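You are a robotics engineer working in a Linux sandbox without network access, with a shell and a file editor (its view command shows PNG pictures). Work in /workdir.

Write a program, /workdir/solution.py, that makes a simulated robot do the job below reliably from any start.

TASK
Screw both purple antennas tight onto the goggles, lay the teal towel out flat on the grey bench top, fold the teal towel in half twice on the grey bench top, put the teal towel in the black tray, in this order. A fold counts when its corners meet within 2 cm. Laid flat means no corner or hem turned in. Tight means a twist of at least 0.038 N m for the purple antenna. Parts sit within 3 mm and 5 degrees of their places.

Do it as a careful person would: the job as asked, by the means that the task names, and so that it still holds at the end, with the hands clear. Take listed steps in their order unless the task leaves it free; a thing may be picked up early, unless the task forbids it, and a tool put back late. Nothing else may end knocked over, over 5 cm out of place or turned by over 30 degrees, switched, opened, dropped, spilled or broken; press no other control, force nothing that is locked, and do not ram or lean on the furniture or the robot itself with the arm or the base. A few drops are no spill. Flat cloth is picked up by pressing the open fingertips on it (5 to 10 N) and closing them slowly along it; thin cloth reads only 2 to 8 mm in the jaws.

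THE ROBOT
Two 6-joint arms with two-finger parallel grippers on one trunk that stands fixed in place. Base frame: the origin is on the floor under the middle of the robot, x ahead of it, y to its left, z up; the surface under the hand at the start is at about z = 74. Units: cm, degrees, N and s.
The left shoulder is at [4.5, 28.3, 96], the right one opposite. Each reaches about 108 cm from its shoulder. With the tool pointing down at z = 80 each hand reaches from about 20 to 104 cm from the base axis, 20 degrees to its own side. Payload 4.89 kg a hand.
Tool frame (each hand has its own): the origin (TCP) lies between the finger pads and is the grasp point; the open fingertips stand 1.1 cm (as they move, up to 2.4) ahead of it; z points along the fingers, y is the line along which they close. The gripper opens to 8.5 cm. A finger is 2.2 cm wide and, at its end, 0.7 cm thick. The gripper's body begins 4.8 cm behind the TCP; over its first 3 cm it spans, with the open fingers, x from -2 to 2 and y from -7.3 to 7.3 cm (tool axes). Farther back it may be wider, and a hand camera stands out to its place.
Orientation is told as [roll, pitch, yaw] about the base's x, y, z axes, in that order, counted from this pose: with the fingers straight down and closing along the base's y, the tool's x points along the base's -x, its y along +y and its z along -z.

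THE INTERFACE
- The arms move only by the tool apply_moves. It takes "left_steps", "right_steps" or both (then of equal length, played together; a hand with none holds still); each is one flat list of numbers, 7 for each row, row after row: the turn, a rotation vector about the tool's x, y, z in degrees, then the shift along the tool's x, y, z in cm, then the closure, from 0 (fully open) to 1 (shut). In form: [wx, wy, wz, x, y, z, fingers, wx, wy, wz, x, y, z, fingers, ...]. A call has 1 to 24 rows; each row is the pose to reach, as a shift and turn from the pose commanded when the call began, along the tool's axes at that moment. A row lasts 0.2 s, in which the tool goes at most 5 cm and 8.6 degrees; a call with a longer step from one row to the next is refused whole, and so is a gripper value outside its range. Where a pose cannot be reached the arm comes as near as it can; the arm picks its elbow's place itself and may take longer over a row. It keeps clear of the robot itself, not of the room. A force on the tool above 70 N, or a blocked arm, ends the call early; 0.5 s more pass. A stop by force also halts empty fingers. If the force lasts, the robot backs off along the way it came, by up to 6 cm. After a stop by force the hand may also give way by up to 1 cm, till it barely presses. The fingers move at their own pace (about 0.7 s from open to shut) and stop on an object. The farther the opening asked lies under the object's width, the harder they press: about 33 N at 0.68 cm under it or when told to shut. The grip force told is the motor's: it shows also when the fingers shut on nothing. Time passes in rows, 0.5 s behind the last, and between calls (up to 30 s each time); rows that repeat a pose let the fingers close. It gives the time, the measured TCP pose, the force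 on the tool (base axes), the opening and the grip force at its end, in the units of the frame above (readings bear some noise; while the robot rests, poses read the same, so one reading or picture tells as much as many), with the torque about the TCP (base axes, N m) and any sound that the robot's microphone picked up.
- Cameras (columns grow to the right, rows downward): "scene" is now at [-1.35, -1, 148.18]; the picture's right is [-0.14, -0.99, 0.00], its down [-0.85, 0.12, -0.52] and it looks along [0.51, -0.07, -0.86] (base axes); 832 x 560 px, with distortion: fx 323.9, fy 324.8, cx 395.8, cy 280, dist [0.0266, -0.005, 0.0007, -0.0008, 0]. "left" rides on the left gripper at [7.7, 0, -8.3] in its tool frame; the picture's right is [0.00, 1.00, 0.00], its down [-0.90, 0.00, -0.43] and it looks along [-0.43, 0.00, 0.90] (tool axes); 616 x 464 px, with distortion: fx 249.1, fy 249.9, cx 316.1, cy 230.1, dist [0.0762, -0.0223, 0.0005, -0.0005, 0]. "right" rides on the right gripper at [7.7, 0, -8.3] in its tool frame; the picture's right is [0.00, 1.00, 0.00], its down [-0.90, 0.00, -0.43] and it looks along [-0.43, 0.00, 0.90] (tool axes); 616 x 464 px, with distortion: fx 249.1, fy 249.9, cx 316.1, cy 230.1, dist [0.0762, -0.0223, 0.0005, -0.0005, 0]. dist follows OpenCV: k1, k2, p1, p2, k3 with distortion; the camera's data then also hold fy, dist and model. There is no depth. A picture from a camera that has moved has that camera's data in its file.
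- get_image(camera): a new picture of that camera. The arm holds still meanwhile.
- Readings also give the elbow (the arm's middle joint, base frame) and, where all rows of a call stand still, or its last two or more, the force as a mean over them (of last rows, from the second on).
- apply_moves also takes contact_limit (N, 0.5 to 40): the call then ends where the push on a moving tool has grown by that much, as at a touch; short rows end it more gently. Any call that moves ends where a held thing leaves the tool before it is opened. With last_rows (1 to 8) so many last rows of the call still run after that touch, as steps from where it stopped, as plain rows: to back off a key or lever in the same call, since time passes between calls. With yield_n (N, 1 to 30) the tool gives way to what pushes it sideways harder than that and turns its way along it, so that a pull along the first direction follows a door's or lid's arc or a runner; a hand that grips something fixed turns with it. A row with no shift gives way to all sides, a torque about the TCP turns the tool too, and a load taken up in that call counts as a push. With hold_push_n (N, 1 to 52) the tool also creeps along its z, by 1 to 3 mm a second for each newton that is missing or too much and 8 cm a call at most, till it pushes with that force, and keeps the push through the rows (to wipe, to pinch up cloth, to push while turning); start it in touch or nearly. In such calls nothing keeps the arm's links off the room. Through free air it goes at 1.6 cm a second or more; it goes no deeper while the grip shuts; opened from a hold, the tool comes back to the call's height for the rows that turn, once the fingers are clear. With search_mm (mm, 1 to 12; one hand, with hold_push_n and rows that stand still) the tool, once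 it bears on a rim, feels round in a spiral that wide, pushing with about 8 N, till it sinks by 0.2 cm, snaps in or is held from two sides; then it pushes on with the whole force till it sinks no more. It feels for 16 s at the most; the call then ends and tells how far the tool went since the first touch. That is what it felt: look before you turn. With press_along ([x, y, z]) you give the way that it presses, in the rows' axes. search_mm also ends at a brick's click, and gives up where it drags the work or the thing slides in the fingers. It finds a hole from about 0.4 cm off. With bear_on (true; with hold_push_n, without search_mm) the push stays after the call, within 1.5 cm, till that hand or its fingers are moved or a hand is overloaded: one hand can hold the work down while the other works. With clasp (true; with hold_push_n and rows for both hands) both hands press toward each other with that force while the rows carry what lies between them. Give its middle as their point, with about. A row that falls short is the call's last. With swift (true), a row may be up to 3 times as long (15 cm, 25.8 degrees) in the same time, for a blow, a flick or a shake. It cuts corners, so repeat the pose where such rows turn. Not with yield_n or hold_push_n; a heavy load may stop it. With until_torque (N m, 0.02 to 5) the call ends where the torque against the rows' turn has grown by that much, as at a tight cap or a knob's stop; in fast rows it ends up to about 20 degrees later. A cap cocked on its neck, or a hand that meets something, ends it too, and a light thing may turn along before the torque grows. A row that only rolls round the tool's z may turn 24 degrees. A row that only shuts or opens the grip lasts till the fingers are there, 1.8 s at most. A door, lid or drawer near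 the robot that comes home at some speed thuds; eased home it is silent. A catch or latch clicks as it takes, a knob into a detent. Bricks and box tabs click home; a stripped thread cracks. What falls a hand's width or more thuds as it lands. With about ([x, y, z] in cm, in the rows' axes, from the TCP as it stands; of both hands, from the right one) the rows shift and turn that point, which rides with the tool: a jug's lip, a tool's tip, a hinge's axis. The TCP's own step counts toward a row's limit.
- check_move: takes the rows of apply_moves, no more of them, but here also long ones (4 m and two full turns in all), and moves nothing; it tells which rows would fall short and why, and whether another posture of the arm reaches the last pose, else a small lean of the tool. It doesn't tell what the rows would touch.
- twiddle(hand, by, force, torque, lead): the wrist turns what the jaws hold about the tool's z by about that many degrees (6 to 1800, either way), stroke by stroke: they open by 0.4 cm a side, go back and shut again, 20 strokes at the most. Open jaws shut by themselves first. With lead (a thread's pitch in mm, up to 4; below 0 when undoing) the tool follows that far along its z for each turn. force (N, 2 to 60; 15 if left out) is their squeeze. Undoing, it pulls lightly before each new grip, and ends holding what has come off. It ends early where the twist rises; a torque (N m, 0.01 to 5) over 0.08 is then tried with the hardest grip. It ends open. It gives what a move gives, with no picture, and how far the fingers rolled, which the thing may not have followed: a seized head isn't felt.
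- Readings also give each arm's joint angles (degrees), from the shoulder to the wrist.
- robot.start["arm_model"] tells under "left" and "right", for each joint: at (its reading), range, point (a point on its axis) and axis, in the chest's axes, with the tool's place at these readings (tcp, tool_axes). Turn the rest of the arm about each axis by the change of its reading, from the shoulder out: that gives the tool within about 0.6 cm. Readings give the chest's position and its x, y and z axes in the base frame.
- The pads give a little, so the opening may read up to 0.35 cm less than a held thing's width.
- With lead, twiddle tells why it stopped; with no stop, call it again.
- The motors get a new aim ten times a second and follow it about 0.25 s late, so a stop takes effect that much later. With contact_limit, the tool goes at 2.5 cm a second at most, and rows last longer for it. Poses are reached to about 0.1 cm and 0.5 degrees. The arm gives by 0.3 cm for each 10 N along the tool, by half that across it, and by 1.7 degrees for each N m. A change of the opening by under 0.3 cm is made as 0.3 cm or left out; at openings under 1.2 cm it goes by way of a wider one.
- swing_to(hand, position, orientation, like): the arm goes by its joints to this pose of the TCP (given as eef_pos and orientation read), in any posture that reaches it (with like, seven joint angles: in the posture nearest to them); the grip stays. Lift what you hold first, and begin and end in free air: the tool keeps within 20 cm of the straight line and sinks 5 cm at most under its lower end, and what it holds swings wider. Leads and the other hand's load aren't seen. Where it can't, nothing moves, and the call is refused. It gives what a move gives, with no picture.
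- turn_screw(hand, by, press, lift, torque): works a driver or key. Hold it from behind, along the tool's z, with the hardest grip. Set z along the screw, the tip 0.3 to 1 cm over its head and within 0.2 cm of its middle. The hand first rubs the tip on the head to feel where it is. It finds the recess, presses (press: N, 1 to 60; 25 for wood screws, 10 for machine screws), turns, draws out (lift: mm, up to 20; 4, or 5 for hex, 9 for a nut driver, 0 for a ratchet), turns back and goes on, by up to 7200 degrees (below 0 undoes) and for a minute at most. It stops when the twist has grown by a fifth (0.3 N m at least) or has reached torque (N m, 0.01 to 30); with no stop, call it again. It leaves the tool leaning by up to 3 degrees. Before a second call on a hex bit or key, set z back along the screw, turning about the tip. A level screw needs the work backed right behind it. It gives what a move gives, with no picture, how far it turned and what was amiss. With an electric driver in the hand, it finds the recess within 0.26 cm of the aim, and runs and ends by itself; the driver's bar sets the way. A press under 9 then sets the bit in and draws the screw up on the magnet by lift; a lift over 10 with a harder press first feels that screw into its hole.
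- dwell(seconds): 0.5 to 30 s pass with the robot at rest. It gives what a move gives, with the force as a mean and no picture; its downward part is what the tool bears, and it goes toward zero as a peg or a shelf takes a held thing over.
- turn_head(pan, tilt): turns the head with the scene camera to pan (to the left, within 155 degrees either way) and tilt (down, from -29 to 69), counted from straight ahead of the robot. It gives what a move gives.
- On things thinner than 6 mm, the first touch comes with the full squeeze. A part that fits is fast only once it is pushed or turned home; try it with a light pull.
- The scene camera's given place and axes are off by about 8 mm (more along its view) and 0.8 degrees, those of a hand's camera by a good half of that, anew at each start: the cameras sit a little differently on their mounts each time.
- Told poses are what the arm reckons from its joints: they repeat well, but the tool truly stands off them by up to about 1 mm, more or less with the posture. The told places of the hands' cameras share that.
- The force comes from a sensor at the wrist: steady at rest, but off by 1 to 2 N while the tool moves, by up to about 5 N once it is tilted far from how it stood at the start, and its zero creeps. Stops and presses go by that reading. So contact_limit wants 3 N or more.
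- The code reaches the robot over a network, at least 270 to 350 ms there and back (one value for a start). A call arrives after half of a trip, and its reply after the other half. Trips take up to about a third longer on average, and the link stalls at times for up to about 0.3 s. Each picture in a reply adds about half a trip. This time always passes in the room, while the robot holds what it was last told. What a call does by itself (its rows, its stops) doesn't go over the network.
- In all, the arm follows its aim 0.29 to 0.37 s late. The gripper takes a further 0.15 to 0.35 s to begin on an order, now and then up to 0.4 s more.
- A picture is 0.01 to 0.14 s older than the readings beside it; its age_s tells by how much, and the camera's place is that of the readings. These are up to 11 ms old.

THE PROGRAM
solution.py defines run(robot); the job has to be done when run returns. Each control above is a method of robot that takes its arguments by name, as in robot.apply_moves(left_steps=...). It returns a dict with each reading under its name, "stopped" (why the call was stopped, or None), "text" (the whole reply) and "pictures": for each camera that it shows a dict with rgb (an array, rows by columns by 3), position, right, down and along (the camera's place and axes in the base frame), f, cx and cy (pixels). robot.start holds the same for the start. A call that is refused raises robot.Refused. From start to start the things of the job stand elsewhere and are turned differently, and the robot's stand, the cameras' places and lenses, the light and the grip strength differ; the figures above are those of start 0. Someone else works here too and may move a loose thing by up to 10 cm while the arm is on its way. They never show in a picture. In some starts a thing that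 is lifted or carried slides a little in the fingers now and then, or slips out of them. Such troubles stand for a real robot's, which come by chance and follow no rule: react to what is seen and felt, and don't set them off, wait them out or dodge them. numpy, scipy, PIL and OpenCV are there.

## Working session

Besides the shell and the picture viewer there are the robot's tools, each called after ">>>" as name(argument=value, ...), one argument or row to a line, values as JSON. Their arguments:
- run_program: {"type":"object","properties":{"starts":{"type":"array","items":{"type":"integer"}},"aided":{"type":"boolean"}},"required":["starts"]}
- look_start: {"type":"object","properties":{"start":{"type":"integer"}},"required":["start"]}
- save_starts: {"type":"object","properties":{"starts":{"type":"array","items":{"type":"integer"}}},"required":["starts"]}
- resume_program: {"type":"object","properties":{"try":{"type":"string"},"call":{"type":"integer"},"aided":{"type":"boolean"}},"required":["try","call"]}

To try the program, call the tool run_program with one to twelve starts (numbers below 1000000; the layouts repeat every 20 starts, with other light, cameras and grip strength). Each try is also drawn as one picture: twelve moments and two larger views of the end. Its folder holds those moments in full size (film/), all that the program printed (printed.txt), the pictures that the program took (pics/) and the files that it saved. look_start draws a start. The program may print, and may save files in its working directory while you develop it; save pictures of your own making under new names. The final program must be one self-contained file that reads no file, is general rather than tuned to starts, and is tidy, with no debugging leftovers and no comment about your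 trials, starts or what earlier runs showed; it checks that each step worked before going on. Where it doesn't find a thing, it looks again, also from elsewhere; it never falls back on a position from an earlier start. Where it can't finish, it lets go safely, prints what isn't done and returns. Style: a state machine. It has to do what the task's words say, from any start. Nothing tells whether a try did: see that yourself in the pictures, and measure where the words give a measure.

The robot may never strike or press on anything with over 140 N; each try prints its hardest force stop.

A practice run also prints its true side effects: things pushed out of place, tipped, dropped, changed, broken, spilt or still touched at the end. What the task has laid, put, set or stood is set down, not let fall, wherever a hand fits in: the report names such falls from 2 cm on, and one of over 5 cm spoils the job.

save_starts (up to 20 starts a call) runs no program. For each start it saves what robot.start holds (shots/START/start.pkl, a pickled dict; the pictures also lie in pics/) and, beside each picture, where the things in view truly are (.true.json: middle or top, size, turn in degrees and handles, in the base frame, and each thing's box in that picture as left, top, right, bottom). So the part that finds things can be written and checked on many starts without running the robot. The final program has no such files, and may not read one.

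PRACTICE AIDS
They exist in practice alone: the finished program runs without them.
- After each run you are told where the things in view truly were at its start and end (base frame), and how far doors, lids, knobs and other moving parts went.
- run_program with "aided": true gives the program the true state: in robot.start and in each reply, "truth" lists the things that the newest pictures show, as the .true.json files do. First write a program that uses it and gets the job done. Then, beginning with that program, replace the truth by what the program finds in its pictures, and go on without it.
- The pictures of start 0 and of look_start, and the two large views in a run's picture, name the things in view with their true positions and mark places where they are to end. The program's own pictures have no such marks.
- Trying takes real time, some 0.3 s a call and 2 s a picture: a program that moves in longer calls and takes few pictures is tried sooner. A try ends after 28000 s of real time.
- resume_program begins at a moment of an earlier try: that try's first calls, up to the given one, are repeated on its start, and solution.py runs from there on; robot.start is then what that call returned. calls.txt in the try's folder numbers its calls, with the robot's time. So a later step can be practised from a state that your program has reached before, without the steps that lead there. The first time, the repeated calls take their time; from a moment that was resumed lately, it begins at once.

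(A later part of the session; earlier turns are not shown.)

```bash
cd /workdir; cat src/g_towel.py
```

```text
# ---------------------------------------------------------------- handling the towel

def fingertips_at(spot, axes, opening, order=None):
    """The pose whose lowest fingertip edge stands at a spot; order is the opening asked, if another."""
    edge = -PAD_HALF_WIDTH * np.sign(axes[2, 0]) * (abs(axes[2, 0]) > 0.1)
    return Pose(spot - axes @ (edge, 0.0, tip_length(opening)), axes, opening if order is None else order)


class EndGrip:
    """Both hands side by side at an end of the halved towel, leaning apart, their jaws closing along the strip."""

    SPLAY = {LEFT: -20.0, RIGHT: 6.0}
    FLAP, INSET = 3.6, 2.0

    def __init__(self, long_side, short_side, z):
        self.way, self.across, self.z = unit(long_side), heading(azimuth(long_side) - 90.0), z
        self.offsets = {LEFT: self.INSET * unit(short_side), RIGHT: short_side - self.INSET * unit(short_side)}

    def places(self, corner, run):
        return {hand: corner + offset + run * self.way for hand, offset in self.offsets.items()}

    def poses(self, corner, run, rise, lean=0.0, opening=0.0, order=None):
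        """The fingertips so far to the left of a loose corner and so high, the fingers leaning to the left."""
        return {hand: fingertips_at(at(place, self.z + rise), turn(at(self.way, 0.0), self.SPLAY[hand]) @ attitude(
            azimuth(SIDE[hand] * self.across), lean, azimuth(self.way)), opening, order)
            for hand, place in self.places(corner, run).items()}


class ClothHands:
    """Pinches cloth, carries it between two hands and lets it go."""

    def __init__(self, arms, site):
        self.arms, self.site = arms, site
        self.span, self.yaws = 0.0, {}

    def height(self, clearance):
        """The TCP's height at which shut fingertips stand this far over the bench."""
        return self.site.z + TIP_SHUT + clearance

    def shut_at(self, hand, place, clearance, yaw):
        return self.arms.upright(hand, at(place, self.height(clearance)), yaw, 0.0)

    def park(self, hand):
        return {hand: Pose(at(self.site.parking[hand], self.site.z + 30), attitude(), JAW_MAX)}

    def look(self, place, height=38.0):
        """See the whole towel from above; None if it is not there."""
        for _ in range(3):
            self.arms.move({LEFT: self.arms.upright(LEFT, at(place - (3.0, 0.0), self.site.z + height), 0.0, JAW_MAX),
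                            **self.park(RIGHT)})
            towel = Towel.seen(self.arms.view(LEFT), self.site.z + CLOTH)
            if towel is None or towel.whole and norm(towel.middle - place) < 12.0:
                break
            place = np.maximum(towel.middle, (ARM_NEAR, self.site.parking[RIGHT][1] + 25.0))
        log("LOOK", towel and towel.middle.round(1), tw(self.arms))  # dev
        return towel

    def confirm(self, hands):
        if not all(self.arms.holds(hand) for hand in hands):
            raise Setback("the towel is not in the fingers")

    # Pinching.

    def press(self, places, axes, opening, thickness, push=6.5):
        """Set the open fingertips down at these places till they bear; returns the spots they then aim at."""
        arms = self.arms
        spots = {hand: at(place, self.site.z + thickness) for hand, place in places.items()}

        def descend(rise):
            rows = arms.paths({hand: fingertips_at(spots[hand] + rise * UP, axes[hand], opening) for hand in spots}, 3.0)
            if arms.play({hand: poses + poses[-1:] * 2 for hand, poses in rows.items()}):
                raise Setback("the fingers met something on their way down")
            return {hand: arms.force(hand)[2] for hand in spots}

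        arms.move({hand: fingertips_at(spots[hand] + 9.0 * UP, axes[hand], opening) for hand in spots})
        free = descend(4.0)
        for _ in range(8):
            lacking = {hand: push - force + free[hand] for hand, force in descend(0.0).items()}
            log("  press", ["%.2f %.1f" % (spots[h][2] - 74, push - lacking[h]) for h in spots])  # dev
            if all(-3.5 < lack < 1.8 for lack in lacking.values()):
                return spots
            for hand, lack in lacking.items():
                spots[hand] = spots[hand] - np.clip(0.05 * lack, -1.0, 0.4) * UP
        raise Setback("the fingers found no footing")

    def gather(self, spots, axes, opening, toward=np.zeros(2), ease=0.22):
        """Shut the pressed fingers slowly, drawing back as they lengthen, and lift what they have gathered.

        The finger that stands toward a given side keeps its place.
        """
        arms = self.arms
        for _ in range(4):
            widths = [*np.arange(max(map(arms.width, spots)) - 0.45, 1.2, -0.45), *[0.0] * 5]
            rolls = [0.1 * (-1) ** k for k in range(len(widths) - 1)] + [0.0]
            if not arms.play({hand: [fingertips_at(spot + at((opening - max(before, 1.0)) / 2 * toward, ease * (width == 0)),
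                                                   axes[hand] @ turn(UP, roll), before, width)
                                     for before, width, roll in zip([max(map(arms.width, spots))] + widths, widths, rolls)]
                              for hand, spot in spots.items()}):
                break
        for _ in range(3):
            if not arms.play({hand: [arms.aim[hand].but(shift=rise * UP, opening=0.0) for rise in (1.0, 2.5)]
                              for hand in spots}):
                break
        arms.note(arms.reading, list(spots))

    def pinch_axes(self, hand, corner, yaw):
        """Tool axes with both fingertips level, leaning as little as the arm needs."""
        low, high = (at(corner.tip + corner.inward, self.site.z + rise) for rise in (2.0, 13.0))
        for lean in sorted(range(-30, 31, 5), key=abs):
            axes = attitude(yaw, lean, yaw if heading(yaw) @ corner.inward > 0 else yaw + 180.0)
            if self.arms.reaches(hand, high, axes) and self.arms.cramped(hand, low, axes) <= 0:
                return axes
        return self.arms.upright(hand, low if self.arms.cramped(hand, low) > 0 else high, yaw, 0.0).axes

    def pinch(self, corners, yaws, layers, bite):
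        """Look at each corner from close by and pinch it up; a hand that misses tries again.

        For a deep bite the fingers land on the bare bench beside the tip and slide in, so that no layer stays behind.
        """
        arms, corners = self.arms, dict(corners)
        opening = min(2 * bite + 3.8, JAW_MAX)
        for attempt in range(3):
            hands = [hand for hand in corners if not self.arms.holds(hand)]
            if not hands:
                break
            if attempt:
                self.release(hands)
            above = {hand: at(corners[hand].tip + corners[hand].inward, self.site.z + 13) for hand in hands}
            axes = {hand: self.pinch_axes(hand, corners[hand], yaws[hand]) for hand in hands}
            arms.move({hand: Pose(above[hand], axes[hand], opening) for hand in hands})
            places, slides = {}, {}
            for hand in hands:
                corner = Towel(arms.view(hand), self.site.z + min(layers, 3) * CLOTH).corner_near(corners[hand], 4.0)
                depth = bite + 0.3 * (corner.angle < 75) + 0.2 * (axes[hand][2, 2] > -0.98) + 0.5 * attempt
                corners[hand], slides[hand] = corner, (depth - 0.6) * (bite > 1.8) * corner.inward
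                places[hand] = corner.tip + depth * corner.inward - slides[hand]
            spots = self.press(places, axes, opening, 0.0, 6.5 if layers == 1 else 4.5)
            if bite > 1.8:
                spots = {hand: spot + at(slides[hand], 0.0) for hand, spot in spots.items()}
                arms.move({hand: fingertips_at(spots[hand], axes[hand], opening) for hand in hands}, step=0.5)
            self.gather(spots, axes, opening)
            for h in hands: c = corners[h]; d = min(corners_now(arms) - arms.aim[h].position, key=norm); log("PQ", h, attempt, layers, "ang %.0f w %.2f along %.1f lat %.1f z %.1f" % (c.angle, arms.width(h), d[:2] @ c.inward, np.cross(c.inward, d[:2]), d[2]), "t", arms.reading["t"])  # dev
        self.confirm(corners)
        return corners

    def release(self, hands, opening=4.5, rise=12.0):
        """Open slowly and draw the fingers off along their length."""
        arms = self.arms
        arms.jaws(dict.fromkeys(hands, opening), rows=3)
        arms.move({hand: arms.aim[hand].but(shift=-rise * arms.aim[hand].axes[:, 2]) for hand in hands})

    def pat(self, spots, spreading):
        """Press a ridge flat with the shut fingertips at these spots, and spread it by opening them so far."""
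        arms = self.arms
        axes = {hand: arms.aim[hand].axes for hand in spots}
        arms.move({hand: fingertips_at(spots[hand] + 4.5 * UP, axes[hand], 0.0) for hand in spots})
        arms.jaws(dict.fromkeys(spots, 0.0))
        strokes = [(rise, 0.0) for rise in (3.0, 2.0, 1.0, 0.4, 0.0, 0.0)] + [(0.0, share * spreading) for share in (0.25, 0.5, 0.75, 1, 1, 1)]
        arms.play({hand: [fingertips_at(spots[hand] + rise * UP, axes[hand], width) for rise, width in strokes] for hand in spots})
        self.rise(spots)

    def above(self, hand, height):
        """The pose so far above the hand's present one, leaning only as the arm's reach demands."""
        aim = self.arms.aim[hand]
        return self.arms.upright(hand, aim.position + height * UP, self.arms.yaw(hand), aim.opening)

    def rise(self, hands):
        """Lift the open hands well clear; cloth that drops off them on the way is no setback."""
        arms = self.arms
        clear = {hand: self.above(hand, 12.0) for hand in hands}
        if arms.play(arms.paths({hand: [self.above(hand, 2.0), clear[hand]] for hand in hands}, 4.5)):
            arms.move(clear)

    def release_hem(self, layers):
        """Let go of a hem's two corners and smooth out what the pinch has left in them."""
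        middle, spots = self.line()[0][:2], {}
        for hand in HANDS:
            aim, diagonal = self.arms.aim[hand], heading(self.arms.yaw(hand))
            tip = (aim.position + TIP_SHUT * aim.axes[:, 2])[:2]
            spots[hand] = at(tip + 2.5 * np.sign(diagonal @ (middle - tip)) * diagonal, self.site.z + 0.25 * layers)
        self.release(HANDS, rise=4.5)
        self.pat(spots, 2.5)

    # Carrying with both hands.

    def link_hands(self):
        """From now on both hands keep their span and turn with the line between them."""
        _, line, self.span = self.line()
        self.yaws = {hand: self.arms.yaw(hand) - line for hand in HANDS}

    def line(self):
        """The middle between the hands, the azimuth from the right to the left one, and their span."""
        left, right = (self.arms.aim[hand].position for hand in HANDS)
        return (left + right) / 2, azimuth(left - right), norm((left - right)[:2])

    def tauten(self, length, stride=0.5):
        """Part the hands until the hem between them is just straight."""
        arms, pulls = self.arms, []
        middle, line, span = self.line()
        for self.span in np.arange(min(span, length - 0.5) - 0.2, length + 0.3, stride):
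            self.carry([(middle[:2], middle[2] - self.height(0.0), line)])
            pulls.append((arms.force(RIGHT) - arms.force(LEFT))[:2] @ heading(line) / 2)
            if pulls[-1] > min(pulls) + 1.0:
                self.span -= 0.4
                break
        log("TAUT", "%.1f -> %.1f" % (span, self.span), np.round(pulls, 1), [arms.width(h) for h in HANDS])  # dev

    def carry(self, stations, step=3.5):
        """Lead the linked hands through stations: their middle (x, y), their clearance, their line's azimuth."""
        middle, line, _ = self.line()
        last, goals = np.array([*middle, line]), {hand: [] for hand in HANDS}
        for place, clearance, line in stations:
            station = np.array([*place, self.height(clearance), last[3] + wrap(line - last[3])])
            for q in np.linspace(last, station, 2 + int(abs(station[3] - last[3]) / 15))[1:]:
                for hand in HANDS:
                    position = q[:3] + at(SIDE[hand] * self.span / 2 * heading(q[3]), 0.0)
                    goals[hand].append(self.arms.upright(hand, position, q[3] + self.yaws[hand], 0.0))
            last = station
        self.arms.move(goals, step)
        self.confirm(HANDS)

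    def take_edge(self, corners, later_middle):
        """Pinch two corners that will hang side by side, the right hand's on the right."""
        turning = wrap(90.0 - azimuth(corners[LEFT].tip - corners[RIGHT].tip))
        half = norm(corners[LEFT].tip - corners[RIGHT].tip) / 2
        yaws = {}
        for hand, corner in corners.items():
            later = later_middle + (0.0, SIDE[hand] * half)
            yaws[hand] = azimuth(corner.inward)
            if abs(self.arms.wrist_turn(hand, later, yaws[hand] + turning)) > 110:
                yaws[hand] = self.arms.easier_yaw(hand, corner.tip, yaws[hand], later, turning)
        self.pinch(corners, yaws, 1, 0.6)
        self.link_hands()

    def let_go(self):
        """Lay what the hands may hold on the free lane, and rise with open jaws."""
        arms, site = self.arms, self.site
        held = [hand for hand in HANDS if arms.holds(hand)]
        if held:
            places = np.array([arms.aim[hand].position[:2] for hand in held])
            shift = np.maximum((site.near + 18.0, site.right) - places.min(axis=0), 0.0)
            top = max(site.z + 40.0 * (shift[1] > 5.0), site.z + 16.0, *(arms.aim[hand].position[2] for hand in held))
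            for share, z in ((0.0, top), (1.0, top), (1.0, site.z + 5.0)):
                arms.play(arms.paths({hand: arms.upright(hand, at(place + share * shift, z), arms.yaw(hand), 0.0)
                                      for hand, place in zip(held, places)}, 3.0))
        arms.jaws(dict.fromkeys(HANDS, 5.0))
        for hand in HANDS:
            arms.play(arms.paths({hand: self.above(hand, max(site.z + 21.0 - arms.aim[hand].position[2], 0.0))}, 4.0))


class TowelWork(ClothHands):
    """Spreads, folds and stows the towel, using the free lane of the bench."""

    AHEAD = np.array([1.0, 0.0])
    OFFSET = 1.1  # The first fold lays the upper layer so far to the left; the second fold's bend takes that up.
    BITE = 3.6
    ROUND_CORNER = np.array([(8, 9), (3, 13), (-1, 18), (-1, 9), (-9, 3), (0, 0), (-9, -2), (0, -9), (8, -5)])

    def lane(self):
        """The middle of the place where the towel is spread."""
        return np.array([self.site.near + TOWEL_SHORT / 2, self.site.right + TOWEL_LONG / 2])

    def far_hem(self):
        """How far out the held hem ends when the towel is drawn away from the robot."""
        return max(self.site.near, self.site.front + 11.0) + TOWEL_SHORT

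    # Spreading.

    def retrieve(self, near):
        """With the right hand, find the towel wherever it lies, take it by its bulk and lay it on the lane."""
        arms, site = self.arms, self.site
        arms.move(self.park(LEFT))

        def cloth_in(view):
            places = find_paint(view, "teal", site.z)
            return places if len(places) > 200 else None

        places = site.search("the towel", cloth_in, near)
        places = site.search("the towel", cloth_in, places.mean(axis=0))
        depth = spatial.cKDTree(places).query_ball_point(places, 4.0, return_length=True) / 200
        place = places[np.argmax(4.0 * depth + [min(site.clearance(place), 7.0) for place in places])]
        above = arms.upright(RIGHT, at(place, site.z + 16.0), 0.0, 6.5)
        arms.move({RIGHT: above})
        arms.play(arms.paths({RIGHT: fingertips_at(at(place, site.z), above.axes, 6.5)}, 0.5), contact_limit=4.0)
        arms.jaws({RIGHT: 0.0}, rows=16, hold_push_n=6.0)
        arms.move({RIGHT: self.shut_at(RIGHT, place, 44.0, 0.0)}, step=3.0)
        self.confirm([RIGHT])
        end = np.array([site.near + 14.0, site.right + 6.0])
        arms.move({RIGHT: [self.shut_at(RIGHT, end + (0.0, aside), clearance, 0.0) for aside, clearance in ((0.0, 44.0), (6.0, 4.0))]})
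        self.release([RIGHT], 6.5)

    def free_corners(self, towel):
        """The tips of a heap that the left hand can take without touching anything else, the most corner-like first."""
        site = self.site
        return sorted((corner for corner in towel.corners() if self.arms.reaches(LEFT, at(corner.tip, self.height(3.0)))
                       and site.clearance(corner.tip) > 5.0 and corner.tip[0] > site.front + 3.0),
                      key=lambda corner: abs(corner.angle - 85.0) / 15.0 - min(site.clearance(corner.tip), 12.0))

    def draw_out(self, corner, layers, bite):
        """Hang the towel from a corner and lay it along the lane; returns its far end and how far off that is."""
        arms, site = self.arms, self.site
        start, lane = np.array([site.near + 2.0, site.right - 3.0]), 68.0
        way = heading(lane)
        turning = wrap(lane + 180.0 - azimuth(corner.inward))
        yaw = arms.easier_yaw(LEFT, corner.tip, azimuth(corner.inward), start + 30 * way, turning)
        corner = self.pinch({LEFT: corner}, {LEFT: yaw}, layers, bite)[LEFT]
        arms.move({LEFT: [self.shut_at(LEFT, corner.tip + (0.0, 4.0), 24.0, yaw),
                          self.shut_at(LEFT, start + 6 * way, 50.0, yaw + turning),
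                          self.shut_at(LEFT, start, 56.0, yaw + turning)]})
        self.confirm([LEFT])
        arms.move({LEFT: [self.shut_at(LEFT, start + run * way, clearance, yaw + turning)
                          for run, clearance in ((16.0, 49.0), (32.0, 37.0), (62.0, 7.0), (68.0, 2.0))]}, step=4.0)
        self.confirm([LEFT])
        arms.move({RIGHT: arms.upright(RIGHT, at(start + 18 * way, site.z + 24.0), lane, JAW_MAX)})
        towel, held = Towel(arms.view(RIGHT), site.z + CLOTH), arms.aim[LEFT].position[:2]
        tail = max(towel.corners(), key=lambda c: norm(c.tip - held), default=None)
        if tail is None:
            raise Setback("the towel's far end is not in view")
        log("TAIL", tail.tip.round(1), "%.0f %.0f len %.1f" % (tail.angle, azimuth(tail.inward), norm(tail.tip - held)), tw(arms))  # dev
        return tail, norm(tail.tip - held)

    def lay_diagonal(self, tail):
        """With one corner in the left hand, take the opposite one and lay the towel out between them."""
        arms, site = self.arms, self.site
        self.pinch({RIGHT: tail}, {RIGHT: azimuth(tail.inward)}, 1, 0.8)
        self.link_hands()
        end = np.array([site.near + 1.0, site.right])
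        line = next((line for line in range(90, 55, -5)
                     if arms.reaches(RIGHT, at(end + (TOWEL_SHORT + 1) * heading(line - 56), self.height(2.0)))), 60)
        middle, back = end + 25 * heading(line), heading(line - 90)
        self.carry([(middle + 16 * back, 27.0, line), (middle + 32 * back, 25.0, line)], step=4.5)
        self.tauten(np.hypot(TOWEL_LONG, TOWEL_SHORT) - 1.5, 1.2)
        self.carry([(middle + run * back, clearance, line) for run, clearance in ((25, 19), (6, 4), (0, 0.7))])
        self.release(HANDS)

    def open_heap(self, corner):
        """Work from any tip of a heap to two opposite corners, and lay the towel out between those."""
        for attempt in range(3):
            if attempt:
                self.release([LEFT])
                self.arms.move(self.park(RIGHT))
            corner, length = self.draw_out(corner, *((1, 0.8) if attempt else (2, 1.5)))
            if length > (45.0 if attempt else 48.0):
                break
        self.lay_diagonal(corner)

    def hang_by_hem(self, corners, start, way):
        """Take the corners of a long hem and hang the towel over a place, from which it will go this way."""
        self.take_edge(corners, start)
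        middle, line, _ = self.line()
        self.carry([(middle[:2] + 2 * way, 13.0, line), (start + 7 * way, TOWEL_SHORT + 5, 90), (start, TOWEL_SHORT + 2, 90)], 4.5)
        self.tauten(TOWEL_LONG)

    def lay_flat(self, first, second):
        """Hang the towel from the corners of a long hem and draw it onto the bench."""
        site = self.site
        outward = first.tip[1] < second.tip[1]
        way = self.AHEAD if outward else -self.AHEAD
        end = np.array([self.far_hem() if outward else max(site.near + 1.0, min(site.front + 19.5, 42.0)), self.lane()[1]])
        start = end - (TOWEL_SHORT + 9) * way
        self.hang_by_hem({RIGHT: first, LEFT: second} if outward else {LEFT: first, RIGHT: second}, start, way)
        self.draw_flat(start, way)

    def draw_flat(self, start, way):
        """From where it hangs, draw the towel onto the bench behind its held hem."""
        self.carry([(start + run * way, clearance, 90) for run, clearance in (
            (12, TOWEL_SHORT - 4), (TOWEL_SHORT + 4, 4.0), (TOWEL_SHORT + 9, 0.5))], step=3.0)
        self.release_hem(1)

    # Folding.

    def corner_gap(self, hand, towel, toward, layers):
        """Look from many sides at the towel's outermost corner in a direction; returns how far apart its layers end."""
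        arms, frame, views = self.arms, towel.frame(), []
        k = int(np.argmax(frame @ toward))
        sides = np.array([unit(side) for side in sorted((frame[(k + 1) % 4] - frame[k], frame[k - 1] - frame[k]), key=norm)])
        for offsets in self.ROUND_CORNER:
            position = at(frame[k] + offsets @ sides, self.site.z + 13.0)
            if arms.cramped(hand, position) < 8.0:
                wrist_turn = np.clip(arms.wrist_turn(hand, position, azimuth(sides[0])), -155.0, 155.0)
                arms.move({hand: arms.upright(hand, position, arms.facing(hand, position) + wrist_turn, JAW_MAX)})
                views.append(arms.view(hand))
        tips = find_tips(views, frame[k], sides, self.site.z, layers)
        dump_ring(self, hand, views, frame[k], sides, layers, tips)  # dev
        return max((norm((first - second)[:2]) for first, second in itertools.combinations(tips, 2)), default=0.0)

    def tip_below(self, hand, expected, layers, within):
        return Towel(self.arms.view(hand), self.site.z + layers * CLOTH).corner_near(expected, within).tip

    def fold_once(self, towel, choosy):
        """Hang the towel from its near long hem, drape it onto the bench and bring that hem back onto the other.

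        Returns the middle of the strip that this makes. If choosy and a corner is bunched up in the jaws,
        it lays the towel flat again instead and returns None.
        """
        frame = towel.frame()
        k = min((k for k in range(4) if sides_of(frame)[k] > 36), key=lambda k: frame[k, 0] + frame[(k + 1) % 4, 0])
        start = np.array([max(self.site.front + 0.5, 37.5), self.lane()[1]])
        rep = Rep2(self.arms, 1)  # dev
        self.hang_by_hem({LEFT: corner_of(frame, k), RIGHT: corner_of(frame, k + 1)}, start, self.AHEAD)
        if choosy and self.span < TOWEL_LONG - 1.8:
            start[0] = self.far_hem() - TOWEL_SHORT - 9
            self.carry([(start, TOWEL_SHORT + 2, 90)])
            self.draw_flat(start, self.AHEAD)
            return None
        self.carry([(start + run * self.AHEAD, clearance, 90)
                    for run, clearance in ((4, TOWEL_SHORT - 4), (18, 16.5), (28, 12), (18, 9.5), (14, 7.5))], step=3.0)
        rep("UNDER", start)  # dev
        tips = {hand: self.tip_below(hand, Corner(start + (6.5, SIDE[hand] * TOWEL_LONG / 2), (1.0, -SIDE[hand])), 1, 8.0)
                for hand in HANDS}
        line = azimuth(tips[LEFT] - tips[RIGHT])
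        back = heading(line - 90)
        end = (tips[LEFT] + tips[RIGHT]) / 2 + self.OFFSET * heading(line) - 0.4 * back
        self.carry([(end + run * back, clearance, line + 0.7) for run, clearance in ((4, 4.5), (1.2, 2.1), (0, 0.6))], step=1.5)
        self.release_hem(2)
        rep("FOLD1", end)  # dev
        return end + TOWEL_SHORT / 4 * back

    def take_end(self, grip, corner):
        """Gather both layers of the strip's end into the jaws; corner is its loose corner."""
        arms, opening = self.arms, grip.FLAP + 1.0
        above = grip.poses(corner.tip, 1.0, 11.0, 6.0, opening)
        arms.move({hand: [pose.but(shift=at(-SIDE[hand] * 8.0 * grip.across, 7.0)), pose] for hand, pose in above.items()})
        tip = self.tip_below(LEFT, corner, 2, 3.0)
        self.rep.o = tip; self.rep("PICK"); log("   frame-tip", (corner.tip - tip).round(1))  # dev
        axes = {hand: pose.axes for hand, pose in above.items()}
        spots = self.press(grip.places(tip, grip.FLAP - opening / 2), axes, opening, 0.28, 6.0)
        self.gather(spots, axes, opening, grip.way, 0.15)
        self.rep("GRIP"); log("   w", [arms.width(h) for h in HANDS])  # dev
        self.confirm(HANDS)

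    def lead_end(self, grip, tip, stations, step):
        """Lead the held end through stations: how far beyond a tip, how high, how much the fingers lean."""
        poses = [grip.poses(tip, *station) for station in stations]
        self.arms.move({hand: [pair[hand] for pair in poses] for hand in HANDS}, step)
        self.confirm(HANDS)

    def fold_again(self, towel):
        """Lift the strip's right end, draw the strip within the right hand's reach and lay that end on the other.

        Returns the place of the four corners.
        """
        arms, site, frame = self.arms, self.site, towel.frame()
        k = right_end(frame, TOWEL_LONG)
        grip = EndGrip(frame[k - 1] - frame[k], frame[(k + 1) % 4] - frame[k], site.z)
        rep = self.rep = Rep(arms, frame[k - 1], grip.way, grip.across); rep("START")  # dev
        self.take_end(grip, corner_of(frame, k))
        for drawn in range(8, 40):
            tip = frame[k - 1] - drawn * grip.way
            pose = grip.poses(tip, 0.0, 10.0)[RIGHT]
            if arms.reaches(RIGHT, pose.position, pose.axes) or tip[1] - TOWEL_LONG / 2 < site.right - 6.0:
                break
        self.lead_end(grip, tip, ((max(drawn - 42.0, -27.0), 8.0, 10.0), (-34.2, 16.0, 15.0), (-23.0, 16.5), (-13.0, 14.0), (-9.0, 10.0)), 3.0)
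        aim = tip  # dev
        tip = self.tip_below(LEFT, Corner(tip, grip.across - grip.way), 2, 8.0)
        log("   drawn", drawn, (tip - aim).round(1), tip.round(1)); rep.o = tip; rep("UNDER")  # dev
        low, short, wide, goal = 2.6, grip.FLAP - 0.15, grip.FLAP + 1.4, tip - 0.35 * grip.across
        self.lead_end(grip, goal, ((-short - 3.0, low + 3.5), (-short - 0.5, low + 1.0), (-short, low)), 1.5)
        rep("LAID")  # dev
        opened = [grip.poses(goal, width / 2 - short - 0.2, low + 0.3 + 0.1 * width, 0.0, width, min(width + 1.0, wide))
                  for width in (0.6, *np.linspace(0.6, wide, 8))]
        arms.play({hand: [pair[hand] for pair in opened] for hand in HANDS})
        rep("OPEN")  # dev
        apart = {LEFT: at(-8.0 * grip.across, 14.0), RIGHT: at(-14.0 * grip.way, 14.0)}
        arms.move({hand: [arms.aim[hand].but(shift=shift) for shift in (6.0 * UP, apart[hand])] for hand in HANDS}, step=3.0)
        rep("FOLD2")  # dev
        return tip

    # Stowing.

    def slanted(self, place, clearance, yaw, lean):
        """The shut right hand at a place, leaning over the cloth it holds as far as it can, up to this angle."""
        poses = (fingertips_at(at(place, self.site.z + clearance), attitude(yaw, -tilt, yaw), 0.0) for tilt in range(lean, 0, -5))
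        return (next((pose for pose in poses if self.arms.reaches(RIGHT, pose.position, pose.axes)), None)
                or self.shut_at(RIGHT, place, clearance, yaw))

    def stow(self, towel):
        """Pinch all four corners, carry the towel by them and draw it into the tray."""
        arms, site, frame = self.arms, self.site, towel.frame()
        k = int(np.argmax(frame @ (-1.0, 1.0)))
        corner = towel.corner_near(corner_of(frame, k), 6.0)
        long_side = max(frame[(k + 1) % 4] - frame[k], frame[k - 1] - frame[k], key=norm)
        body = frame.mean(axis=0) - corner.tip - self.BITE * corner.inward
        arms.move(self.park(LEFT))
        site.find_tray_again()
        yaw, turning = azimuth(corner.inward), wrap(site.tray_heading - azimuth(long_side))
        trail, length = heading(azimuth(body) + turning), 2 * norm(body) + self.BITE
        end = site.tray - (norm(body) - 1.6) * trail
        arms.move({RIGHT: arms.upright(RIGHT, at(corner.tip, site.z + 24.0), yaw, JAW_MAX)})
        grip = self.pinch({RIGHT: corner}, {RIGHT: yaw}, 4, self.BITE)[RIGHT].tip + self.BITE * corner.inward
        self.rep("SGRIP")  # dev
        arms.move({RIGHT: [self.slanted(grip + run * corner.inward, clearance, yaw, lean) for run, clearance, lean in (
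            (0, 6, 25), (2, 14, 50), (5, 24, 70), (8, length + 13, 70))]}, step=3.0)
        self.rep("HANG")  # dev
        for stations, step in ((((length - 2, length + 13, 70), (length, length + 2, 70)), 3.5),
                               (((length - 6, length - 5, 70), (6, 8, 35), (1.5, 3, 0), (0, TRAY_FLOOR + 0.5, 0)), 2.5)):
            self.confirm([RIGHT])
            arms.move({RIGHT: [self.slanted(end + run * trail, clearance, yaw + turning, lean)
                               for run, clearance, lean in stations]}, step)
        self.rep.o = end - self.BITE * heading(yaw + turning); self.rep.w, self.rep.a = heading(azimuth(self.rep.w) + turning), heading(azimuth(self.rep.a) + turning); self.rep("STOWED")  # dev
        arms.jaws({RIGHT: 2.0})
        arms.jaws({RIGHT: 7.5}, rows=18)
        self.rise([RIGHT])
        self.rep("END")  # dev
```

```bash
cd /workdir; cat src/a_head.py src/d_cloth.py
```

```text
"""Screw two antennas onto video goggles, then spread, fold and stow a towel.

Lengths are in cm, angles in degrees, forces in N; places are in the base frame.
"""
import itertools

import cv2
import numpy as np
from scipy import ndimage, optimize, spatial
from scipy.spatial.transform import Rotation

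LEFT, RIGHT = "left", "right"
HANDS = (LEFT, RIGHT)
SIDE = {LEFT: 1.0, RIGHT: -1.0}
UP = np.array([0.0, 0.0, 1.0])
FINGERS_DOWN = np.diag([-1.0, 1.0, -1.0])

# The gripper.
JAW_MAX = 8.5
PAD_HALF_WIDTH = 1.1
TIP_OPEN, TIP_SHUT = 1.1, 2.4
CLEAR_ROWS = 268  # Above this row of a hand's picture the fingers hide nothing.
BETWEEN_FINGERS = 70  # Nor do the open fingers within so many columns of its middle.

# The arm: from the TCP to the wrist, the wrist's two offsets, and the two long links nearly stretched.
HAND_LENGTH, WRIST_BACK, WRIST_OFFSET, ARM_SPAN = 24.2, 10.0, 13.4, 80.0
ARM_NEAR = 30.5  # Low over the bench the wrist comes no nearer to the arm's root.

# The things of the job.
BENCH_ABOUT = 74.0
TOWEL_LONG, TOWEL_SHORT, CLOTH, FOLD_GAP = 43.8, 29.4, 0.3, 2.0
TRAY_LONG, TRAY_SHORT, TRAY_HEIGHT, TRAY_FLOOR = 28.5, 21.5, 3.5, 0.4
GOGGLES_LONG, GOGGLES_SHORT, GOGGLES_TOP = 17.2, 11.9, 4.2
STUD_GAP, STUD_FORWARD, STUD_TOP = 11.0, 3.4, 5.2
CAP_WIDTH, CAP_TO_NUT, CAP_OVER_FOOT, ANTENNA_LENGTH = 1.66, 2.85, 3.6, 4.6
LYING_SLOPE, SEATED_FOOT, THREAD_LEAD_MM, TIGHT_TWIST = 3.0, 4.6, 0.7, 0.055


class Setback(Exception):
    """A step did not work; the state machine decides how to go on."""


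# ---------------------------------------------------------------- geometry

def wrap(angle, period=360.0):
    return (angle + period / 2) % period - period / 2


def norm(v):
    return float(np.linalg.norm(v))


def unit(v):
    return np.asarray(v, float) / max(norm(v), 1e-9)


def azimuth(v):
    return float(np.degrees(np.arctan2(v[1], v[0])))


def heading(angle):
    return np.array([np.cos(np.radians(angle)), np.sin(np.radians(angle))])


def at(xy, z):
    return np.array([xy[0], xy[1], z], float)


def raised(places, z):
    return np.concatenate([places, np.full(np.shape(places)[:-1] + (1,), z)], axis=-1)


def turn(axis, angle):
    return Rotation.from_rotvec(unit(axis) * angle, degrees=True).as_matrix()


def attitude(yaw=0.0, tilt=0.0, toward=0.0):
    """Tool axes: turned by yaw, the fingers tilted from straight down toward an azimuth."""
    return turn(at(heading(toward - 90.0), 0.0), tilt) @ turn(UP, yaw) @ FINGERS_DOWN


def split_attitude(axes):
    """The yaw and the tilt (a level rotation vector) that make up these tool axes."""
    axis = np.cross(UP, -axes[:, 2])
    tilt = unit(axis) * np.degrees(np.arctan2(norm(axis), -axes[2, 2]))
    level = Rotation.from_rotvec(-tilt, degrees=True).as_matrix() @ axes @ FINGERS_DOWN
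    return azimuth(level[:, 0]), tilt


def tip_length(opening):
    """How far the fingertips stand ahead of the TCP."""
    return TIP_SHUT - (TIP_SHUT - TIP_OPEN) * (opening / JAW_MAX) ** 2.2



# ---------------------------------------------------------------- seeing the towel

class Corner:
    """A tip of the towel's outline, with the way into the cloth."""

    def __init__(self, tip, inward, angle=90.0):
        self.tip, self.inward, self.angle = np.array(tip, float), unit(inward), angle


class Towel:
    """What one picture shows of the towel as it lies at a height."""

    SPACING = 0.1

    def __init__(self, view, z):
        self.view, self.z = view, z
        paint = cv2.morphologyEx(view.paint("teal").astype(np.uint8), cv2.MORPH_CLOSE, np.ones((3, 3), np.uint8))
        paint = cv2.GaussianBlur(cv2.morphologyEx(paint, cv2.MORPH_OPEN, np.ones((3, 3), np.uint8)) * 255, (0, 0), 0.9)
        fine = cv2.resize(paint, None, fx=3, fy=3, interpolation=cv2.INTER_LINEAR) > 175
        contours = cv2.findContours(fine.astype(np.uint8), cv2.RETR_EXTERNAL, cv2.CHAIN_APPROX_NONE)[0]
        contours = [c for c in contours if cv2.contourArea(c) > 2000]
        if not contours:
            raise Setback("the towel is not in view")
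        pixels = (max(contours, key=cv2.contourArea)[:, 0] - 1.0) / 3
        self.whole = bool(np.all(pixels > 2) and np.all(pixels < np.array(paint.shape[::-1]) - 3))
        ring = view.on_plane(pixels, z)
        self.area = cv2.contourArea(ring.astype(np.float32), oriented=True)
        if self.area < 0:
            ring, self.area = ring[::-1], -self.area
        ring = ndimage.gaussian_filter1d(ring, 2.0, axis=0, mode="wrap")
        arc = np.concatenate([[0], np.cumsum(np.minimum(np.linalg.norm(np.diff(ring, axis=0), axis=1), 2.0))])
        even = np.arange(0, arc[-1], self.SPACING)
        self.ring = np.column_stack([np.interp(even, arc, ring[:, 0]), np.interp(even, arc, ring[:, 1])])
        self.middle = (self.ring.min(axis=0) + self.ring.max(axis=0)) / 2

    @classmethod
    def seen(cls, view, z):
        """The towel in this view, or None."""
        try:
            return cls(view, z)
        except Setback:
            return None

    def distance(self, points):
        """How far points lie from the outline."""
        return spatial.cKDTree(self.ring).query(points)[0]

    def corners(self, chord=4.0):
        """The outline's outward corners."""
        count = int(chord / self.SPACING)
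        ahead, behind = np.roll(self.ring, -count, axis=0) - self.ring, np.roll(self.ring, count, axis=0) - self.ring
        first = np.degrees(np.arctan2(ahead[:, 1], ahead[:, 0]))
        angle = (np.degrees(np.arctan2(behind[:, 1], behind[:, 0])) - first) % 360
        sharpest = angle == ndimage.minimum_filter1d(angle, 2 * count + 1, mode="wrap")
        return [Corner(self.ring[k], heading(first[k] + angle[k] / 2), angle[k])
                for k in np.flatnonzero(sharpest & (angle < 135))]

    def corner_near(self, expected, within=3.0):
        """The tip that points the same way as an expected corner and lies near it."""
        offsets = self.ring - expected.tip
        near = offsets[np.linalg.norm(offsets, axis=1) < within + 3.0]
        if len(near) > 20:
            across = heading(azimuth(expected.inward) + 90)
            depth = near @ expected.inward
            cap = near[depth < depth.min() + 1.2] @ across
            tip = expected.tip + depth.min() * expected.inward + (cap.min() + cap.max()) / 2 * across
            if norm(tip - expected.tip) < within and np.ptp(cap) < 7.0:
                return Corner(tip, expected.inward, expected.angle)
        raise Setback("a corner of the towel is not where it was")

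    def frame(self):
        """The corners, anticlockwise, of the four straight sides that fit the outline best."""
        box = cv2.boxPoints(cv2.minAreaRect(self.ring.astype(np.float32))).astype(float)
        if cv2.contourArea(box.astype(np.float32), oriented=True) < 0:
            box = box[::-1]
        lines = []
        for start, end in zip(box, np.roll(box, -1, axis=0)):
            along, inward = unit(end - start), heading(azimuth(end - start) + 90)
            run, depth = (self.ring - start) @ along / norm(end - start), (self.ring - start) @ inward
            side = (run > 0.15) & (run < 0.85) & (depth < 4.0)
            slope, gap = np.polyfit(run[side], depth[side], 1) if side.sum() > 20 else (0.0, 0.0)
            lines.append((start + gap * inward, end - start + slope * inward))
        return np.array([p + u * np.linalg.solve(np.column_stack([u, -v]), q - p)[0]
                         for (p, u), (q, v) in zip(lines[-1:] + lines[:-1], lines)])

    def stray(self, frame):
        """How far the outline strays from a frame at the worst."""
        border = frame.astype(np.float32)
        return max(abs(cv2.pointPolygonTest(border, tuple(map(float, p)), True)) for p in self.ring[::5])

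    def shade(self, places):
        """How much darker the cloth is at these places than around them."""
        brightness = np.log(self.view.light)
        return sample(ndimage.gaussian_filter(brightness, 4.0) - brightness, self.view.project(raised(places, self.z)))

    def hem_shows(self, start, end):
        """The share of a line along which a hem shows, as the outline or as a shadow on cloth below."""
        line = start + np.linspace(0.1, 0.9, 40)[:, None] * (end - start)
        strip = line[:, None] + np.linspace(-2.8, 2.8, 29)[:, None] * heading(azimuth(end - start) + 90)
        inside = self.distance(strip) > 0.8
        return float(np.mean(((self.shade(strip) * inside).max(axis=1) > 0.03) | (self.distance(line) < 1.6)))

    def creased(self, frame, margin=2.2):
        """The area within a frame, away from its sides, that the shadows of hems and creases cover."""
        first, second = frame[1] - frame[0], frame[3] - frame[0]
        a, b = np.meshgrid(*(np.arange(margin, norm(side) - margin, 0.25) / norm(side) for side in (first, second)))
        places = frame[0] + a[..., None] * first + b[..., None] * second
        places += (a * b)[..., None] * (frame[2] - frame[1] - second)
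        return float(np.sum(self.shade(places) > 0.04)) * 0.25 ** 2

    def lies_as(self, short, long, slack, stray, cut):
        """Whether the outline is that of a rectangle of this size, none of whose corners is cut short."""
        frame = self.frame()
        return bool(np.all(np.abs(np.sort(sides_of(frame)) - (short, short, long, long)) < slack)
                    and self.stray(frame) < stray and self.distance(frame).max() < cut)

    def lies_flat(self):
        return (self.lies_as(TOWEL_SHORT, TOWEL_LONG - 1.0, 3.0, 2.8, 1.8) and self.area > 0.93 * TOWEL_SHORT * TOWEL_LONG
                and self.creased(self.frame()) < 4.0)

    def lies_halved(self):
        return self.lies_as(TOWEL_SHORT / 2 + 0.5, TOWEL_LONG, 2.0, 1.4, 1.7)

    def lies_quartered(self, leeway=0.0):
        return self.lies_as(TOWEL_SHORT / 2 + 0.5, TOWEL_LONG / 2 + 0.3, 2.1 + 2 * leeway, 1.2 + leeway, 1.5 + leeway)

    def soundest_hem(self):
        """Of a nearly open towel, the corners of the long side that is least cut short."""
        frame = self.frame()
        corners = [corner_of(frame, k) for k in range(4)]
        for corner in corners:
            corner.tip = self.ring[np.argmin(self.ring @ corner.inward)]
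        gaps = np.maximum(self.distance(frame), 1.3)
        k = min(range(4), key=lambda k: max(gaps[k], gaps[(k + 1) % 4])
                + 0.5 * abs(norm(corners[k].tip - corners[(k + 1) % 4].tip) - TOWEL_LONG))
        return corners[k], corners[(k + 1) % 4]

    def long_hems(self):
        """Pairs of corners that a long hem joins, the cloth to the left of the way from first to second."""
        corners, hems = self.corners(), []
        for first, second in itertools.permutations(corners, 2):
            way = azimuth(second.tip - first.tip)
            leans = wrap(azimuth(first.inward) - way), wrap(way + 180 - azimuth(second.inward))
            fits = abs(norm(second.tip - first.tip) - TOWEL_LONG) < 3.5 and all(-5 < lean < 75 for lean in leans)
            if fits and any(c.angle > 75 and abs(lean - c.angle / 2) < 14 for c, lean in zip((first, second), leans)):
                hems.append((self.hem_shows(first.tip, second.tip), first, second))
        return sorted(hems, key=lambda hem: -hem[0])

    def hem_to_lay_by(self, trust_folds):
        """The corners of a long hem by which the towel can be laid flat, or None."""
        if self.area > 0.85 * TOWEL_SHORT * TOWEL_LONG:
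            return self.soundest_hem()
        hems = [hem for hem in self.long_hems() if hem[0] > 0.6 and trust_folds]
        return max(hems, key=lambda hem: hem[0] - 0.01 * (abs(hem[1].angle - 90) + abs(hem[2].angle - 90)))[1:] if hems else None


def sides_of(frame):
    return np.linalg.norm(np.roll(frame, -1, axis=0) - frame, axis=1)


def corner_of(frame, k):
    return Corner(frame[k % 4], unit(frame[(k + 1) % 4] - frame[k % 4]) + unit(frame[(k - 1) % 4] - frame[k % 4]))


def right_end(frame, length):
    """The index of the frame's corner that begins its right-hand end, an end between sides of this length."""
    ends = [k for k in range(4) if abs(sides_of(frame)[k - 1] - length) < 3.5]
    return min(ends, key=lambda k: frame[k, 1] + frame[(k + 1) % 4, 1])


def tip_sightlines(view, corner, sides, z):
    """The lines of sight to what looks like a tip of cloth near a corner, and how clearly each shows.

    A tip is where the cloth's colour falls off both ways, be it toward the ground or into the shadow on a lower layer.
    """
    pixels = view.project(raised(corner + grid(np.zeros(2), 5.5, 0.06) @ sides, z))
    rgb = cv2.GaussianBlur(view.rgb.astype(np.float32), (0, 0), 0.7)
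    plan = sample(np.log(np.maximum(rgb[..., 1:].mean(axis=2) - rgb[..., 0], 0.0) + 12.0), pixels)
    x, y, xx, xy, yy = (ndimage.gaussian_filter(plan, 4.0, order) * 4.0 ** sum(order)
                        for order in ((1, 0), (0, 1), (2, 0), (1, 1), (0, 2)))
    pointed = (-(xx + yy) / 2 - 1.1 * np.hypot((xx - yy) / 2, xy)) * (x + y > 0.7 * np.hypot(x, y))
    unhidden = (pixels[..., 1] < CLEAR_ROWS) | (np.abs(pixels[..., 0] - view.lens[0, 2]) < BETWEEN_FINGERS)
    unhidden &= np.all((pixels > 4) & (pixels < np.array(rgb.shape[1::-1]) - 5), axis=-1)
    on_cloth = ndimage.maximum_filter(sample(view.paint("teal").astype(np.float32), pixels), 9) > 0.5
    peaks = (pointed == ndimage.maximum_filter(pointed, 7)) & (pointed > 0.03) & on_cloth & ndimage.binary_erosion(unhidden, iterations=8)
    return [(unit(view.rays(pixel)[0]), min(value / 0.06, 1.0)) for pixel, value in zip(pixels[peaks], pointed[peaks])]


def find_tips(views, corner, sides, z, most):
    """The tips of the layers at a corner: the points in which the sightlines of many views meet."""
    lines = [(k, np.eye(3) - np.outer(ray, ray), weight) for k, view in enumerate(views)
             for ray, weight in tip_sightlines(view, corner, sides, z + 2.0)]
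    if not lines:
        return []
    owner, across, weights = map(np.array, zip(*lines))
    offsets = np.einsum("nij,nj->ni", across, [views[k].position for k in owner])
    first, second = np.nonzero(owner[:, None] < owner)
    points = np.linalg.solve(across[first] + across[second] + 1e-9 * np.eye(3), (offsets[first] + offsets[second])[..., None])[..., 0]
    points = points[(np.abs(points[:, 2] - z - 3.3) < 3.7) & (np.linalg.norm(points[:, :2] - corner, axis=1) < 4.5)]
    misses = np.linalg.norm(np.einsum("nij,pj->pni", across, points) - offsets, axis=2)
    votes, tips = weights * np.exp(-0.5 * (misses / 0.14) ** 2), []
    while len(tips) < most:
        support = sum(votes[:, owner == k].max(axis=1, initial=0.0) for k in range(len(views)))
        if support.max(initial=0.0) < max(0.36 * len(views), 2.3):
            break
        best = np.argmax(support)
        tips.append(np.linalg.solve(np.einsum("n,nij->ij", votes[best], across), votes[best] @ offsets))
        votes = votes * (misses[best] > 0.3)
    return tips
```

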